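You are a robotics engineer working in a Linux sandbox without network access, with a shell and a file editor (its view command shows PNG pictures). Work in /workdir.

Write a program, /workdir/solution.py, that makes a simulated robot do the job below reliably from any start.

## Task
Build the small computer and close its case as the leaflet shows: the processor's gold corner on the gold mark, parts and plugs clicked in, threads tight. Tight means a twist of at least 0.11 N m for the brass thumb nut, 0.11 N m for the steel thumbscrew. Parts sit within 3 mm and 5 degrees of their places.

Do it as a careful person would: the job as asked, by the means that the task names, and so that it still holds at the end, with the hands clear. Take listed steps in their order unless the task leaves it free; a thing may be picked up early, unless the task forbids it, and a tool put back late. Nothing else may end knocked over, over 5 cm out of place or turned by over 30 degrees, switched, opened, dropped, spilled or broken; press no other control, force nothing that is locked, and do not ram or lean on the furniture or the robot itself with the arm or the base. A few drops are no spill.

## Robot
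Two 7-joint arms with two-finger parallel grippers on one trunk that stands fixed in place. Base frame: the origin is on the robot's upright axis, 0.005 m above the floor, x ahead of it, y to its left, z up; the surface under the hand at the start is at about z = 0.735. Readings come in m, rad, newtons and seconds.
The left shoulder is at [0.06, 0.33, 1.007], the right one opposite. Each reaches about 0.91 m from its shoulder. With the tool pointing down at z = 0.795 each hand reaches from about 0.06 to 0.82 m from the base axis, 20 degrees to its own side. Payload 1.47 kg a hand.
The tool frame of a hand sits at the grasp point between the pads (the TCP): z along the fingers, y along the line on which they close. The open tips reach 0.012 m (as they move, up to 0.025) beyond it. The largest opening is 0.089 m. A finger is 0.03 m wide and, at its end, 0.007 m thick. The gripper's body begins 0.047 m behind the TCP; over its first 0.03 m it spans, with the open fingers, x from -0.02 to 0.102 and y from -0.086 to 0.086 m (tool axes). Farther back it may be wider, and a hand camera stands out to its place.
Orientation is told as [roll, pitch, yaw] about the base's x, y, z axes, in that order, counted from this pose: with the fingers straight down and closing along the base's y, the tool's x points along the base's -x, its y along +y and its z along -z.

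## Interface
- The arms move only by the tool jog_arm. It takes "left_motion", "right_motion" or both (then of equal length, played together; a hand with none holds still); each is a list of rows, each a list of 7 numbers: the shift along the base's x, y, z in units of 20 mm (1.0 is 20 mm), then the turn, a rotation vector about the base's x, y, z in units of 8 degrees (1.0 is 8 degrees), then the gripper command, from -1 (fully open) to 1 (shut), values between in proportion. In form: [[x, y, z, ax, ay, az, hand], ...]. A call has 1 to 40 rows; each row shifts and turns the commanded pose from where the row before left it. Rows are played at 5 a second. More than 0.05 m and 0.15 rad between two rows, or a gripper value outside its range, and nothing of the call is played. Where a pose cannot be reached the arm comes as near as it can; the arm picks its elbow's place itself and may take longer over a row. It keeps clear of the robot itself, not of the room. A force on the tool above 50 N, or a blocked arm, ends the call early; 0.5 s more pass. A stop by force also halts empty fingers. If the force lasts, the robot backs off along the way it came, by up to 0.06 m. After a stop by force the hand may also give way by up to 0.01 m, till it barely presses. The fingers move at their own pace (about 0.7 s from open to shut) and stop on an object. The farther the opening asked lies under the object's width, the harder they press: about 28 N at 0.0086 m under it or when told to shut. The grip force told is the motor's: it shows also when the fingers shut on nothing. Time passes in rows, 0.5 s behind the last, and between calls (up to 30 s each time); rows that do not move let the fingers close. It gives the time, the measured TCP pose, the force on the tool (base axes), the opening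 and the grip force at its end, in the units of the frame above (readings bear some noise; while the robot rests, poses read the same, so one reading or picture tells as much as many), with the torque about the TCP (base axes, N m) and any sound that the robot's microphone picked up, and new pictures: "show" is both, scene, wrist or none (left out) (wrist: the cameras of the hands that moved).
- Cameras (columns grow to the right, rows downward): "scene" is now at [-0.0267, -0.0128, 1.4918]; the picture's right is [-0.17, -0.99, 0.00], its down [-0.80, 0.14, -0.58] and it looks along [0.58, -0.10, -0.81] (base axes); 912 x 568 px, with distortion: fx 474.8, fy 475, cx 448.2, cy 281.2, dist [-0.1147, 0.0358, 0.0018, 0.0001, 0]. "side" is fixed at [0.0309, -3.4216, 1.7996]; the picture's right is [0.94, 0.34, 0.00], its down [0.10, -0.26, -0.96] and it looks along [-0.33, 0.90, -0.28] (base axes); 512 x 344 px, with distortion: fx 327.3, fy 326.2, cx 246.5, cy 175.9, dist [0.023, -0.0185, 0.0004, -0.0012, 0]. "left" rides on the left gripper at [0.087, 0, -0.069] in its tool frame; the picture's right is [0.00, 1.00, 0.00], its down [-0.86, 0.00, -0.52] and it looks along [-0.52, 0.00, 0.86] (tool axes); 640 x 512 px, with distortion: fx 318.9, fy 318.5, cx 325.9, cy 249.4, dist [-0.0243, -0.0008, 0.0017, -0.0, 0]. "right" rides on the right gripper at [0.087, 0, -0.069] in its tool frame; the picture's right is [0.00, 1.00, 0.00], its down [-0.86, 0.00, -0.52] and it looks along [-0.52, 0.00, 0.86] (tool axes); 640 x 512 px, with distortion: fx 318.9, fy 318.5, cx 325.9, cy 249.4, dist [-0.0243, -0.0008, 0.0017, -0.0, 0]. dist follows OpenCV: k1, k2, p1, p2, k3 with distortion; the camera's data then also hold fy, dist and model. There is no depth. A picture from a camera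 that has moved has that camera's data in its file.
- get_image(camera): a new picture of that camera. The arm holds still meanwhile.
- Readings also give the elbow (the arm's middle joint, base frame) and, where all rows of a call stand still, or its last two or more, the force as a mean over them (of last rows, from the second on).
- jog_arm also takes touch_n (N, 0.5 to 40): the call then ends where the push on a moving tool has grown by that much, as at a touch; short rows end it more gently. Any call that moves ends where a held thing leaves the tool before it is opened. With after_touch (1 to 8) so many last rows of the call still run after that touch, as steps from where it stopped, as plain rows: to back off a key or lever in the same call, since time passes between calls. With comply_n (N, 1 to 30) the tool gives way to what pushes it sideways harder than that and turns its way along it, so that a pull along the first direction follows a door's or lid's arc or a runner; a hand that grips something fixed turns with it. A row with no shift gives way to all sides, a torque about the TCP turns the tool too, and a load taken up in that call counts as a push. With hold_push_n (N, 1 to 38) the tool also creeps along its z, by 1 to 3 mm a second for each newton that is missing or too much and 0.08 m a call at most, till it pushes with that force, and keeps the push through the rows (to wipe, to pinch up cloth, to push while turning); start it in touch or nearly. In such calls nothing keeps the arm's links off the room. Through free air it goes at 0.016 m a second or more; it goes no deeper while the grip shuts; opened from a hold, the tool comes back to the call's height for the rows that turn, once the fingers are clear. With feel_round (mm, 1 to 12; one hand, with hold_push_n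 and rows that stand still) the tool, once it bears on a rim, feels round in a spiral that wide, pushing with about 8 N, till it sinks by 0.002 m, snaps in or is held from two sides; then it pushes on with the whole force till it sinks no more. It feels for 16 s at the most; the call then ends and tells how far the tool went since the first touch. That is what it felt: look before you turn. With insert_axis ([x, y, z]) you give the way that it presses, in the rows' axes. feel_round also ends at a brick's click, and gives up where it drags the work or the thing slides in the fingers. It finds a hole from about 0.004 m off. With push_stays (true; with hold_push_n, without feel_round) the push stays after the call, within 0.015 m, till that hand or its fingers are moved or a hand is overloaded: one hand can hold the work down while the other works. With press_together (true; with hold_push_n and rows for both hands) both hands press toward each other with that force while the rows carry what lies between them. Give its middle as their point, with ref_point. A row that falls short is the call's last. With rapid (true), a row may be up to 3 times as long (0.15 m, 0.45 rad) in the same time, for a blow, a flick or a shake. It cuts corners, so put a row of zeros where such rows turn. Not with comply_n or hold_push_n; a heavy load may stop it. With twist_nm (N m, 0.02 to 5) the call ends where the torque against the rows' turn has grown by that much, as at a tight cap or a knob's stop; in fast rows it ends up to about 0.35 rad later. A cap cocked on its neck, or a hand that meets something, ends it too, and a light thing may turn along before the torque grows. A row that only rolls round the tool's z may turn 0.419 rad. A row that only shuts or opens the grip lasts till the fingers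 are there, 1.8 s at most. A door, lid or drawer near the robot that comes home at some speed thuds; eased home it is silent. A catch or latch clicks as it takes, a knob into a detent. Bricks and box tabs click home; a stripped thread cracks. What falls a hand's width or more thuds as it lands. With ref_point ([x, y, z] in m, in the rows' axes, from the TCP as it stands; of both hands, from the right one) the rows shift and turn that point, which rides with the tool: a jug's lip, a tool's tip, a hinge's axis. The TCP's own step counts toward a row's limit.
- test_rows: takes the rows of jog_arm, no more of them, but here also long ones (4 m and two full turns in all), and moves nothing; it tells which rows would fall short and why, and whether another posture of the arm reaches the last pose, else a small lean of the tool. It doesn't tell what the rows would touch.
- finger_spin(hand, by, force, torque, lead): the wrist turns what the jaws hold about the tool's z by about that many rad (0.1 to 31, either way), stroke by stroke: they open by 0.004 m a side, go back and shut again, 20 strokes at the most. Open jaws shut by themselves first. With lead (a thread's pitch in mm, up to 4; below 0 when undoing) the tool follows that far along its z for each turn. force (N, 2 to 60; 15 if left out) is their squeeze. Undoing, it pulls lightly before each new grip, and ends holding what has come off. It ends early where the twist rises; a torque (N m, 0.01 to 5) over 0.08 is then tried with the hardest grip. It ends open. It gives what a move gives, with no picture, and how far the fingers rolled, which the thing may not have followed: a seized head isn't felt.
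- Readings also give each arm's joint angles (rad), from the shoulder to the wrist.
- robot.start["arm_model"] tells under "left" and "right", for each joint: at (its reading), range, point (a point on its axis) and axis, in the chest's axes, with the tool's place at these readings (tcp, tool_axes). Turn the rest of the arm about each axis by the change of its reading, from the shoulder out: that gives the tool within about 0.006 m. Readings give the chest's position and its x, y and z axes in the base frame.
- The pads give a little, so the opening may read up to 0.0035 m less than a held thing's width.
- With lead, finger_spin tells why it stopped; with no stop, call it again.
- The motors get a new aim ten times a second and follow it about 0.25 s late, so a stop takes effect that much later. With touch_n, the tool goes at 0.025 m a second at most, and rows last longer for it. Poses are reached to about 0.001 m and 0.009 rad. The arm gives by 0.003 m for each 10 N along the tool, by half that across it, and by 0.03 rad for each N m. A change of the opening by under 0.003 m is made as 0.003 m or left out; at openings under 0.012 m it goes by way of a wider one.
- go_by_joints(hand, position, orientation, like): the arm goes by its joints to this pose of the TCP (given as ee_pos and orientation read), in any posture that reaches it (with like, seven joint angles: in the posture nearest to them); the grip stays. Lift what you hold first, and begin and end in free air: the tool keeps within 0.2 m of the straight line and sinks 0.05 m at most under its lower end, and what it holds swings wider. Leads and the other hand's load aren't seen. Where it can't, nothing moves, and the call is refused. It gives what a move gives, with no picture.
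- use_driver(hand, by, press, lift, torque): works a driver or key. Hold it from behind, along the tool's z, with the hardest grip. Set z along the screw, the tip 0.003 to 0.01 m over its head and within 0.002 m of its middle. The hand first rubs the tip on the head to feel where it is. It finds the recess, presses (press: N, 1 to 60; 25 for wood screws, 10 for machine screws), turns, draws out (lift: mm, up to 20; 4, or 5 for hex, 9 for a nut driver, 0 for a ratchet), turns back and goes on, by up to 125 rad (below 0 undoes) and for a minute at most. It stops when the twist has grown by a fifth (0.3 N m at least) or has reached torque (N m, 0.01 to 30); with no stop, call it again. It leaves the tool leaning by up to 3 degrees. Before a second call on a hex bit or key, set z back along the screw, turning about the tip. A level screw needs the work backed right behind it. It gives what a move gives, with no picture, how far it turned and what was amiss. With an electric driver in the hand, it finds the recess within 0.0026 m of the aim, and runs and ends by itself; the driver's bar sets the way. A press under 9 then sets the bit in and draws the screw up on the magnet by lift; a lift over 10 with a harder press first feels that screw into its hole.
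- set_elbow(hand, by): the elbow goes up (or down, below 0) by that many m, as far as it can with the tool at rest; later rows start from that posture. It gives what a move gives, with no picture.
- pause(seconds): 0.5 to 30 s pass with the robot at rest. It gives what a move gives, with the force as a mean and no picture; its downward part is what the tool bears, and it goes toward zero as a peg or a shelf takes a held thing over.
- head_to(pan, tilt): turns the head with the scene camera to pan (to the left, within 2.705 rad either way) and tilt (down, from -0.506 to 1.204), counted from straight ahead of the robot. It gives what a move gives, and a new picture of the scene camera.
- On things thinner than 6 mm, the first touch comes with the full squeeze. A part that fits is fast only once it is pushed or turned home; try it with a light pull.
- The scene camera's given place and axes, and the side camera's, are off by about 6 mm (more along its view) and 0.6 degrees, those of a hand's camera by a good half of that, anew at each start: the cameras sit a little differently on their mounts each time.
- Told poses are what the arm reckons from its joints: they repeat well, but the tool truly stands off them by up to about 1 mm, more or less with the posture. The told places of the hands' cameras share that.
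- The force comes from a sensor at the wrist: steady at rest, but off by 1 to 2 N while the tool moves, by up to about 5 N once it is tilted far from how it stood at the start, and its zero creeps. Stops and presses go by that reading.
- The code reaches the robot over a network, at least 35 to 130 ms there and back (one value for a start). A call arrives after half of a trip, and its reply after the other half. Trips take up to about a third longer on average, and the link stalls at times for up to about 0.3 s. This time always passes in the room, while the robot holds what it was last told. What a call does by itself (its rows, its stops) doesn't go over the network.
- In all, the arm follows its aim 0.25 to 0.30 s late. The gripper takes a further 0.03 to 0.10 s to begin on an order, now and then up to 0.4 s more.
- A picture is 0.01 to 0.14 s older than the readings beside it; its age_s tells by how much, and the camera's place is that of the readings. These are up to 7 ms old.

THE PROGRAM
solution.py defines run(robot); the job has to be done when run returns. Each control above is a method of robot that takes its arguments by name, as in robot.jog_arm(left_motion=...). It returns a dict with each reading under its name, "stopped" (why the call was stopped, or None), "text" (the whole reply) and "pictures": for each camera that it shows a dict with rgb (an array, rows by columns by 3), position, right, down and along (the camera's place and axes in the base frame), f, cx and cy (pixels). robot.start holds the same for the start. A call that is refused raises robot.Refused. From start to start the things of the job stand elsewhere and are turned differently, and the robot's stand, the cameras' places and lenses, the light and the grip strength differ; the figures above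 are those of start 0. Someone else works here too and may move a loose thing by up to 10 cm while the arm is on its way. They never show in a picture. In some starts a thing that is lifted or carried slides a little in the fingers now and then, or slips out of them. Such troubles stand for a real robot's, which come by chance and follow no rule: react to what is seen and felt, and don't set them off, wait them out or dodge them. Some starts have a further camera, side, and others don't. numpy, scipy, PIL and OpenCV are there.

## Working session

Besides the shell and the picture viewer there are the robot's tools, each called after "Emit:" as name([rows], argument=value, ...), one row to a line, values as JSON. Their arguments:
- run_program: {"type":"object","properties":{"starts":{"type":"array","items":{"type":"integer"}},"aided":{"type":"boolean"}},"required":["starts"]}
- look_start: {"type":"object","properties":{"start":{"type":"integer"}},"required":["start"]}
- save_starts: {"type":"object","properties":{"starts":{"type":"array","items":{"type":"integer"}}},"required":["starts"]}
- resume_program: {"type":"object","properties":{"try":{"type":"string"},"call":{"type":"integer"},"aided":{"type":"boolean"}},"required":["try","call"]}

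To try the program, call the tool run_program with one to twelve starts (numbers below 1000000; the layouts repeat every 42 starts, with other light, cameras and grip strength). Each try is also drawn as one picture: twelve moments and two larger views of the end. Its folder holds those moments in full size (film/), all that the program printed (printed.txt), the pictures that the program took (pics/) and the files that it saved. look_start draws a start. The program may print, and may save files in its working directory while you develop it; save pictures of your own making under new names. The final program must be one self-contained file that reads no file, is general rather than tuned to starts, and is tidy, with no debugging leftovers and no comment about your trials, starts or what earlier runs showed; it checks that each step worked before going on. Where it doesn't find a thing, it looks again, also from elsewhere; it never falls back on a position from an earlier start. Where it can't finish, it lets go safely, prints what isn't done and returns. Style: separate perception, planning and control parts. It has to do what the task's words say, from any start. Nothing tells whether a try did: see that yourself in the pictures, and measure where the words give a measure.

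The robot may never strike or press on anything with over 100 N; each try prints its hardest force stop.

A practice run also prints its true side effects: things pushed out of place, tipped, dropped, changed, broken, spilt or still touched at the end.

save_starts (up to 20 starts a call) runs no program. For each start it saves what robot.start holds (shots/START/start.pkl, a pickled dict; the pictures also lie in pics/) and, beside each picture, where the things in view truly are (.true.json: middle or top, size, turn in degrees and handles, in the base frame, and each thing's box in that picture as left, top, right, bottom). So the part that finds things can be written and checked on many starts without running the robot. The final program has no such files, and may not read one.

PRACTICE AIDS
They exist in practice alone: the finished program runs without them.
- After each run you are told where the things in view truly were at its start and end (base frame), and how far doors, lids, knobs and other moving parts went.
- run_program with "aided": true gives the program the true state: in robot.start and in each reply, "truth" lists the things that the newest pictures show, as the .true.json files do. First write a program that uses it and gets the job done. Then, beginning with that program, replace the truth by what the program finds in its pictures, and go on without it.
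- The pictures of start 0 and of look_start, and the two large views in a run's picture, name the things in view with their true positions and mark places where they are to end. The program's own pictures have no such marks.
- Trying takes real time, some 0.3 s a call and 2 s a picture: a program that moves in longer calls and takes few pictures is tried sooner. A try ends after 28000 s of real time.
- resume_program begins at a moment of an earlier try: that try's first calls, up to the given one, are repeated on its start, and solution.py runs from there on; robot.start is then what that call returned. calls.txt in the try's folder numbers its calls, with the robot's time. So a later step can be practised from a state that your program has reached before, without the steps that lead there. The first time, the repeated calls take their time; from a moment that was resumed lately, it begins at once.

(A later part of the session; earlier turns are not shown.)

```bash
mkdir -p /workdir/dev; cd /workdir; cat > dev/tools.py <<'E'
import json, pickle, numpy as np, cv2, glob, os
np.set_printoptions(precision=4, suppress=True, linewidth=170)
class Cam:
    def __init__(s, d, rgb=None):
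        s.p=np.array(d['position'],float); R=np.array([d['right'],d['down'],d['along']],float).T
        u,_,vt=np.linalg.svd(R); s.R=u@vt
        s.K=np.array([[d['f'],0,d['cx']],[0,d.get('fy',d['f']),d['cy']],[0,0,1.]]); s.dist=np.array(d.get('dist',[0]*5),float)
        s.rgb=d.get('rgb',rgb)
    def ray(s,uv):
        uv=np.array(uv,float).reshape(-1,1,2); n=cv2.undistortPoints(uv,s.K,s.dist).reshape(-1,2)
        r=np.c_[n,np.ones(len(n))]@s.R.T; return r/np.linalg.norm(r,axis=1,keepdims=True)
    def onz(s,uv,z):
        r=s.ray(uv); return s.p+r*((z-s.p[2])/r[:,2])[:,None]
    def proj(s,P):
        P=(np.array(P,float).reshape(-1,3)-s.p)@s.R
        return cv2.projectPoints(P,np.zeros(3),np.zeros(3),s.K,s.dist)[0].reshape(-1,2)
def load(png):
    return Cam(json.load(open(png[:-4]+'.json')), cv2.imread(png)[...,::-1].copy())
E
python3 -c "
import sys; sys.path.insert(0,'dev')
from tools import *
c=load('shots/0/pics/000_scene.png'); print(c.onz([(383,181),(215,178),(75,357),(745,400),(675,141)],0.735))
l=load('shots/0/pics/000_left.png'); print(l.onz([(240,381),(437,398)],0.735))
c=load('shots/8/pics/000_scene.png'); print(c.onz([(382,755-568),(238,743-568)],0.735)); 
for z in (0.9,0.95,1.0): print(c.onz([(387,636-568),(233,629-568)],z))
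"
```

```text
[[ 0.8215 -0.0022  0.735 ]
 [ 0.9106  0.4017  0.735 ]
 [ 0.4571  0.6137  0.735 ]
 [ 0.1753 -0.5694  0.735 ]
 [ 0.8581 -0.7649  0.735 ]]
[[ 0.8443 -0.0148  0.735 ]
 [ 0.9022  0.4066  0.735 ]]
[[0.937  0.1285 0.735 ]
 [1.0225 0.5487 0.735 ]]
[[1.2996 0.1153 0.9   ]
 [1.4105 0.6169 0.9   ]]
[[1.1889 0.1053 0.95  ]
 [1.2904 0.5649 0.95  ]]
[[1.0781 0.0953 1.    ]
 [1.1704 0.5128 1.    ]]
```

```bash
cd /workdir; cat > dev/base0.py <<'E'
import numpy as np, cv2, json, pickle
from scipy.spatial.transform import Rotation as Rot
np.set_printoptions(precision=4, suppress=True, linewidth=170)
R0=np.diag([-1.,1,-1])
def ori(r,p,y): return Rot.from_euler('xyz',[r,p,y]).as_matrix()@R0
class Arm:
    def __init__(s,robot,side):
        s.r=robot; s.side=side; s.g=-1; s.upd(robot.start)
    def upd(s,d):
        s.d=d; s.p=np.array(d[s.side+'_ee_pos']); s.R=ori(*d[s.side+'_orientation'])
    def jog(s,rows,**k):
        d=s.r.jog_arm(**{s.side+'_motion':[[float(x) for x in r] for r in rows]},**k); s.upd(d); return d
    def move(s,p,R=None,step=0.04,g=None,**k):
        if g is not None: s.g=g
        R=s.R if R is None else R
        dp=np.array(p)-s.p; rv=Rot.from_matrix(R@s.R.T).as_rotvec()
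        n=int(max(1,np.ceil(np.linalg.norm(dp)/step),np.ceil(np.linalg.norm(rv)/0.14)))
        return s.jog([[*(dp/n/0.02),*(np.degrees(rv)/n/8),s.g]]*n,**k)
    def pic(s):
        return s.r.get_image(camera=s.side)
E
cat dev/base0.py > solution.py; cat >> solution.py <<'E'
def run(robot):
    L=Arm(robot,'left'); Rr=Arm(robot,'right')
    yaw=np.radians(-12); Rz=Rot.from_euler('z',yaw).as_matrix()
    c=np.array([0.94,0.185,0.865]); n=Rz@np.array([0.866,0,-0.5]); up=Rz@np.array([0.5,0,0.866]); lf=Rz@np.array([0,1,0])
    R=ori(0,np.radians(-29),yaw)
    for (a,b,dist) in [(0,0,0.30),(0.11,0.05,0.175),(-0.11,0.05,0.175),(-0.11,-0.04,0.175),(0.11,-0.02,0.175)]:
        cam=c-n*dist+lf*a+up*b
        p=cam-R@np.array([0.087,0,-0.069])
        d=L.move(p,R,show='wrist',touch_n=8); print(p,d['text'])
    print(d.keys()); print(d.get('truth'))
    d=L.pic(); print(d.keys(), d['text'])
    L.move([0.5,0.3,1.05],ori(0,0,0))
    R=ori(0,np.radians(31),np.radians(-14))
    for cam in [(0.55,0.3,1.1),(0.72,0.32,1.0),(0.5,0.3,1.02),(0.42,0.1,0.92),(0.57,0.03,1.0)]:
        p=np.array(cam)-R@np.array([0.087,0,-0.069])
        d=L.move(p,R,show='wrist'); print(p,L.p,d['stopped'])
    L.move([0.5,0.35,1.05],ori(0,0,0))
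    for cam in [(0.54,-0.08,1.05),(0.52,-0.15,0.98),(0.56,-0.03,0.95),(0.38,-0.08,0.95),(0.5,-0.43,1.2)]:
        p=np.array(cam)-R@np.array([0.087,0,-0.069])
        d=Rr.move(p,R,show='wrist'); print(p,Rr.p,d['stopped'])
E
```

```text
(no output)
```

Emit:
run_program(starts=[0], aided=true)

```text
start 0: the program ran to its end; ended at 62 s after 18 calls; force stops 0; side effects: none; picture: runs/003_start0/film.png
truly, at the start (base frame, m): black case hood middle [0.526, -0.434, 0.811], turned 178.0 degrees; square processor middle [0.415, 0.077, 0.753], turned -104.0 degrees; low fan cooler middle [0.462, 0.261, 0.755], turned -102.0 degrees; blue memory module middle [0.751, 0.386, 0.757], turned -113.0 degrees; blue memory module middle [0.737, 0.351, 0.757], turned -113.0 degrees; green network card middle [0.719, 0.306, 0.778], turned -113.0 degrees; red sound card middle [0.702, 0.263, 0.778], turned -113.0 degrees; solid-state disk middle [0.552, 0.373, 0.79], turned -108.0 degrees; solid-state disk middle [0.514, 0.386, 0.79], turned -108.0 degrees; solid-state disk middle [0.476, 0.398, 0.79], turned -108.0 degrees; clock cell middle [0.401, 0.022, 0.749], turned -104.0 degrees; brass thumb nut middle [0.733, 0.145, 0.742], turned -134.0 degrees; brass thumb nut middle [0.366, 0.149, 0.742], turned -28.0 degrees; orange heat sink middle [0.612, 0.466, 0.745], turned -45.0 degrees; white case fan middle [0.555, 0.182, 0.747], turned 76.0 degrees; black power plug middle [0.572, -0.214, 0.786], turned 76.0 degrees
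truly, at the end (base frame, m): black case hood middle [0.526, -0.434, 0.811], turned 178.0 degrees; square processor middle [0.415, 0.077, 0.753], turned -104.0 degrees; low fan cooler middle [0.462, 0.261, 0.755], turned -102.0 degrees; blue memory module middle [0.751, 0.386, 0.757], turned -113.0 degrees; blue memory module middle [0.737, 0.351, 0.757], turned -113.0 degrees; green network card middle [0.719, 0.306, 0.778], turned -113.0 degrees; red sound card middle [0.702, 0.263, 0.778], turned -113.0 degrees; solid-state disk middle [0.552, 0.373, 0.79], turned -108.0 degrees; solid-state disk middle [0.514, 0.386, 0.79], turned -108.0 degrees; solid-state disk middle [0.476, 0.398, 0.79], turned -108.0 degrees; clock cell middle [0.401, 0.022, 0.749], turned -104.0 degrees; brass thumb nut middle [0.733, 0.145, 0.742], turned -134.0 degrees; brass thumb nut middle [0.366, 0.149, 0.742], turned -28.0 degrees; orange heat sink middle [0.612, 0.466, 0.745], turned -45.0 degrees; white case fan middle [0.555, 0.182, 0.747], turned 76.0 degrees; black power plug middle [0.572, -0.214, 0.786], turned 76.0 degrees
ory module', 'centre': [0.751, 0.386, 0.757], 'size': [0.007, 0.133, 0.034], 'yaw': -113.0, 'tilt': 2, 'foot_top_z': [0.74, 0.774]}, {'name': 'blue memory module', 'centre': [0.737, 0.351, 0.757], 'size': [0.007, 0.133, 0.034], 'yaw': -113.0, 'tilt': 2, 'foot_top_z': [0.74, 0.774]}, {'name': 'green network card', 'centre': [0.719, 0.306, 0.778], 'size': [0.018, 0.103, 0.076], 'yaw': -113.0, 'tilt': 1, 'foot_top_z': [0.739, 0.816]}, {'name': 'red sound card', 'centre': [0.702, 0.263, 0.778], 'size': [0.018, 0.103, 0.076], 'yaw': -113.0, 'tilt': 1, 'foot_top_z': [0.739, 0.816]}, {'name': 'solid-state disk', 'centre': [0.552, 0.373, 0.79], 'size': [0.07, 0.007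, 0.1], 'yaw': -108.0, 'tilt': 0, 'foot_top_z': [0.74, 0.84]}, {'name': 'solid-state disk', 'centre': [0.514, 0.386, 0.79], 'size': [0.07, 0.007, 0.1], 'yaw': -108.0, 'tilt': 0, 'foot_top_z': [0.74, 0.84]}, {'name': 'solid-state disk', 'centre': [0.476, 0.398, 0.79], 'size': [0.07, 0.007, 0.1], 'yaw': -108.0, 'tilt': 0, 'foot_top_z': [0.74, 0.84]}, {'name': 'clock cell', 'centre': [0.401, 0.022, 0.749], 'size': [0.02, 0.003, 0.02], 'yaw': -104.0, 'tilt': 0, 'foot_top_z': [0.739, 0.758]}, {'name': 'brass thumb nut', 'centre': [0.733, 0.145, 0.742], 'size': [0.018, 0.018, 0.049], 'yaw': -134.0, 'tilt': 83, 'foot_top_z': [0.73, 0.753]}, {'name': 'brass thumb nut', 'centre': [0.366, 0.149, 0.742], 'size': [0.018, 0.018, 0.049], 'yaw': -28.0, 'tilt': 83, 'foot_top_z': [0.73, 0.753]}, {'name': 'orange heat sink', 'centre': [0.612, 0.466, 0.745], 'size': [0.032, 0.032, 0.02], 'yaw': -45.0, 'tilt': 0, 'foot_top_z': [0.735, 0.755]}, {'name': 'white case fan', 'centre': [0.555, 0.182, 0.747], 'size': [0.06, 0.025, 0.06], 'yaw': 76.0, 'tilt': 90, 'foot_top_z': [0.735, 0.76]}, {'name': 'black power plug', 'centre': [0.572, -0.214, 0.786], 'size': [0.011, 0.052, 0.03], 'yaw': 76.0, 'tilt': 90, 'foot_top_z': [0.781, 0.792]}]
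dict_keys(['stopped', 'text', 'taken', 'truth', 'pictures']) taken
[0.5879 0.2906 0.996 ] [0.5885 0.2903 0.9964] None
[0.7579 0.3106 0.896 ] [0.6015 0.2926 0.9884] None
[0.5379 0.2906 0.916 ] [0.5375 0.2908 0.9157] None
[0.4579 0.0906 0.816 ] [0.458 0.09  0.816] None
[0.6079 0.0206 0.896 ] [0.5636 0.0406 0.8731] None
[ 0.5779 -0.0894  0.946 ] [ 0.5777 -0.0895  0.9453] None
[ 0.5579 -0.1594  0.876 ] [ 0.5574 -0.1597  0.8768] None
[ 0.5979 -0.0394  0.846 ] [ 0.5982 -0.0393  0.8463] None
[ 0.4179 -0.0894  0.846 ] [ 0.4176 -0.0889  0.8456] None
[ 0.5379 -0.4394  1.096 ] [ 0.5375 -0.4401  1.096 ] None
```

```bash
cd /workdir; ls runs/003_start0 runs/003_start0/pics runs/003_start0/film; cut -c1-400 runs/003_start0/printed.txt | head -32;  grep dict_keys runs/003_start0/printed.txt; cat runs/003_start0/calls.txt | cut -c1-200
```

```text
runs/003_start0:
calls.txt
film
film.png
pics
printed.txt
solution.py

runs/003_start0/film:
00_0s.png
01_19s.png
02_19s.png
03_24s.png
04_32s.png
05_40s.png
06_40s.png
07_46s.png
08_52s.png
09_58s.png
10_58s.png
11_62s.png

runs/003_start0/pics:
000_left.json
000_left.png
000_right.json
000_right.png
000_scene.json
000_scene.png
000_side.json
000_side.png
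001_left.json
001_left.png
003_left.json
003_left.png
004_left.json
004_left.png
006_left.json
006_left.png
008_left.json
008_left.png
009_left.json
009_left.png
012_left.json
012_left.png
013_left.json
013_left.png
014_left.json
014_left.png
015_left.json
015_left.png
017_left.json
017_left.png
020_right.json
020_right.png
021_right.json
021_right.png
022_right.json
022_right.png
023_right.json
023_right.png
025_right.json
025_right.png
[0.793  0.2162 0.9968] time: 18.7
left_ee_pos: [0.7933, 0.2165, 0.9958]
left_orientation: [-0.002, -0.508, -0.208]
left_force: [0.1, 0.2, 0.1]
left_moment: [-0.03, 0.02, -0.01]
left_width: 0.0888
left_grasp_force: 0.0
left_joint angles: [-0.112, 0.623, 0.363, 1.323, -0.258, 0.728, -3.067]
left_elbow: [0.2721, 0.335, 1.216]
right_ee_pos: [0.4286, -0.1741, 1.02]
right_orientation: [0.0, 0.0, 0.0]
right_force: [-0.5, -0.1, 0.2]
right_moment: [0.01, -0.07, -0.01]
right_width: 0.0888
right_grasp_force: 0.1
right_joint angles: [1.155, -0.339, -0.66, 2.154, -0.215, 1.267, -2.553]
right_elbow: [0.0661, -0.3958, 1.297]
left joints allow a turn about the tool's z of: [0.175, -6.283]
chest position: [-0.0, -0.0002, 1.0069]
chest axes: [[1.0, 0.0, 0.0], [0.0, 1.0, 0.0], [0.0, 0.0, 1.0]]
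head pan, tilt: [-0.169, 0.946]
[0.9462 0.2961 0.9776] time: 22.9
left_ee_pos: [0.8664, 0.2549, 0.9874]
left_orientation: [0.0, -0.506, -0.214]
left_force: [-0.1, -0.2, 0.0]
left_moment: [0.02, -0.01, 0.02]
left_width: 0.0888
left_grasp_force: 0.0
left_joint angles: [-0.187, 1.182, 1.049, 0.559, -0.976, 1.145, -3.058]
left_elbow: [0.345, 0.3378, 1.0939]
left hand out of reach, approached as far as the arm can: row 3 (row 3: joint 7 at its end (1 is at the shoulder); short by 0.02 m and 0.0 rad)
right_ee_pos: [0.4287, -0.1741, 1.02]
dict_keys(['stopped', 'text', 'time', 'left_ee_pos', 'left_orientation', 'left_force', 'left_moment', 'left_width', 'left_grasp_force', 'left_joint angles', 'left_elbow', 'left hand out of reach, approached as far as the arm can', 'right_ee_pos', 'right_orientation', 'right_force', 'right_moment', 'right_width', 'right_grasp_force', 'right_joint angles', 'right_elbow', "left joints allow a turn about the tool's z of", 'chest position', 'chest axes', 'head pan, tilt', 'truth', 'pictures'])
dict_keys(['stopped', 'text', 'taken', 'truth', 'pictures']) taken
1 18.7 s jog_arm
2 22.9 s jog_arm
3 24.2 s jog_arm
4 31.9 s jog_arm
5 36.5 s jog_arm
6 36.6 s get_image
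7 39.7 s jog_arm
8 41.5 s jog_arm
9 43.0 s jog_arm
10 44.5 s jog_arm
11 46.4 s jog_arm
12 48.1 s jog_arm
13 51.8 s jog_arm
14 53.6 s jog_arm
15 54.9 s jog_arm
16 56.4 s jog_arm
17 58.2 s jog_arm
18 61.6 s jog_arm
```

```bash
cd /workdir; cat >> dev/tools.py <<'E'
def mont(ims,cols=2,scale=1.0,out='/tmp/m.png',flip=False):
    ims=[cv2.imread(i) if isinstance(i,str) else i for i in ims]
    if flip: ims=[i[::-1,::-1] for i in ims]
    ims=[cv2.resize(i,None,fx=scale,fy=scale,interpolation=cv2.INTER_CUBIC if scale>1 else cv2.INTER_AREA) for i in ims]
    ims=[i if i.ndim==3 else cv2.cvtColor(i,cv2.COLOR_GRAY2BGR) for i in ims]
    h=max(i.shape[0] for i in ims); w=max(i.shape[1] for i in ims); rows=-(-len(ims)//cols)
    M=np.zeros((rows*h,cols*w,3),np.uint8)
    for k,i in enumerate(ims): M[k//cols*h:k//cols*h+i.shape[0],k%cols*w:k%cols*w+i.shape[1]]=i
    cv2.imwrite(out,M)
E
python3 -c "
import sys; sys.path.insert(0,'dev')
from tools import *
f=sorted(glob.glob('runs/003_start0/pics/0*_left.png'))
mont(f[1:5],2,1.5,flip=True)
"; grep -E "out of reach|^time" runs/003_start0/printed.txt | cut -c1-250
```

```text
left hand out of reach, approached as far as the arm can: row 3 (row 3: joint 7 at its end (1 is at the shoulder); short by 0.02 m and 0.0 rad)
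left hand out of reach, approached as far as the arm can: row 1 (row 1: joint 7 at its end (1 is at the shoulder); short by 0.02 m and 0.0 rad)
left hand out of reach, approached as far as the arm can: row 3 (row 3: joint 7 at its end (1 is at the shoulder); short by 0.013 m and 0.0 rad)
dict_keys(['stopped', 'text', 'time', 'left_ee_pos', 'left_orientation', 'left_force', 'left_moment', 'left_width', 'left_grasp_force', 'left_joint angles', 'left_elbow', 'left hand out of reach, approached as far as the arm can', 'right_ee_pos', 'ri
```

View /tmp/m.png

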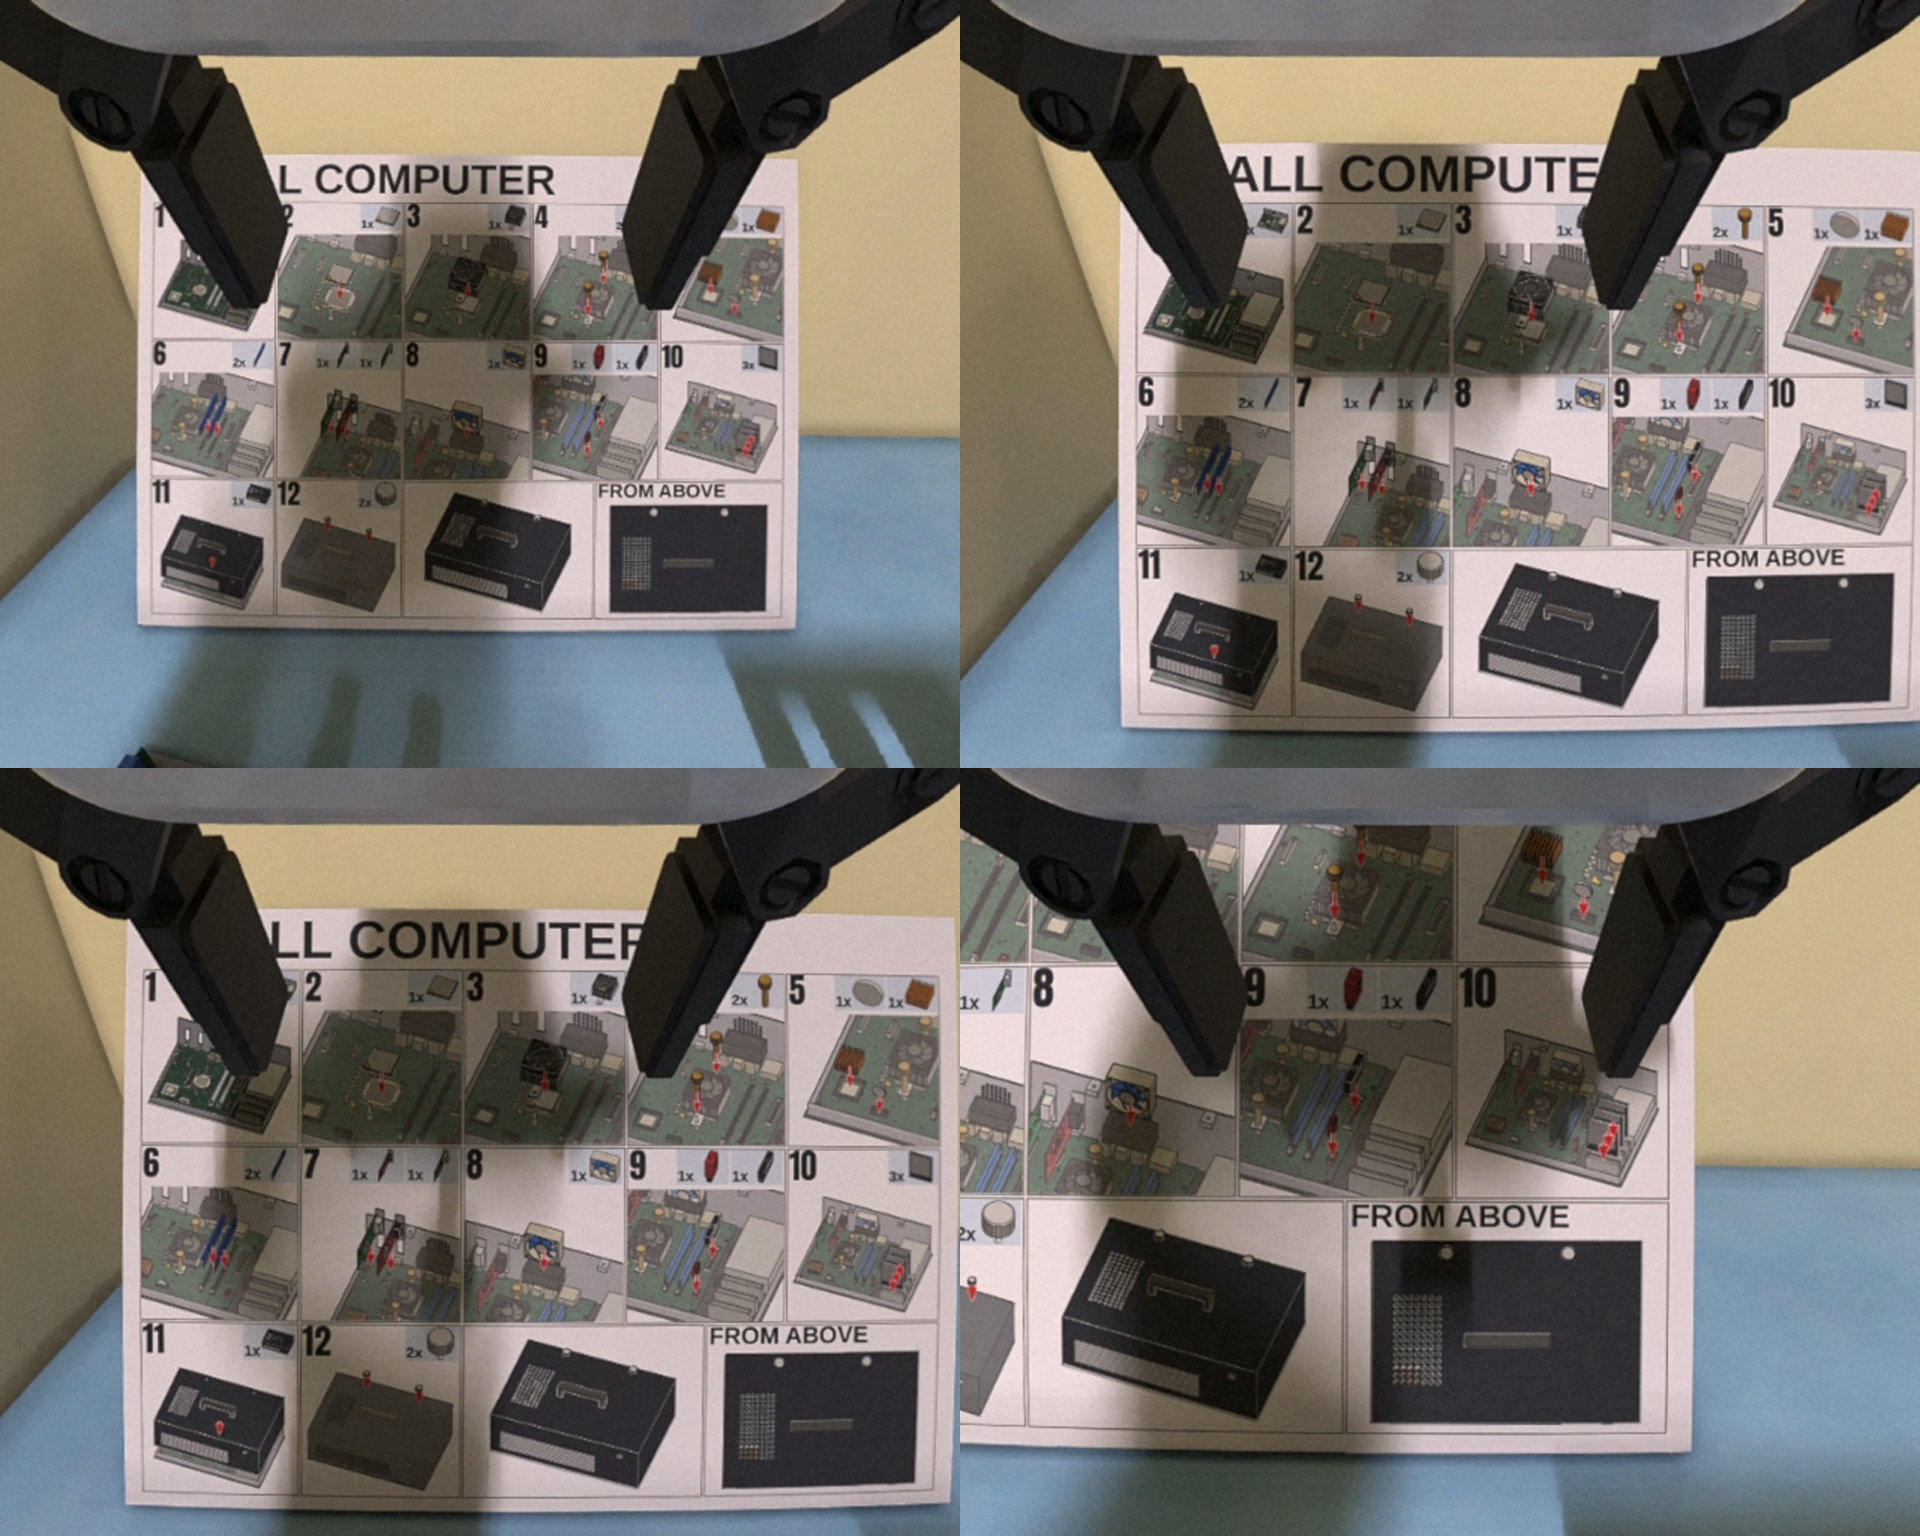

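```bash
cd /workdir; python3 -c "
import sys; sys.path.insert(0,'dev')
from tools import *
f=sorted(glob.glob('runs/003_start0/pics/0*_left.png'))
mont([f[5],f[7],f[9],f[10]],2,1.5,flip=True)
f=sorted(glob.glob('runs/003_start0/pics/0*_right.png'))
mont([f[1],f[2],f[3],f[5]],2,1.5,flip=True,out='/tmp/m1.png')
"
```

```text
(no output)
```

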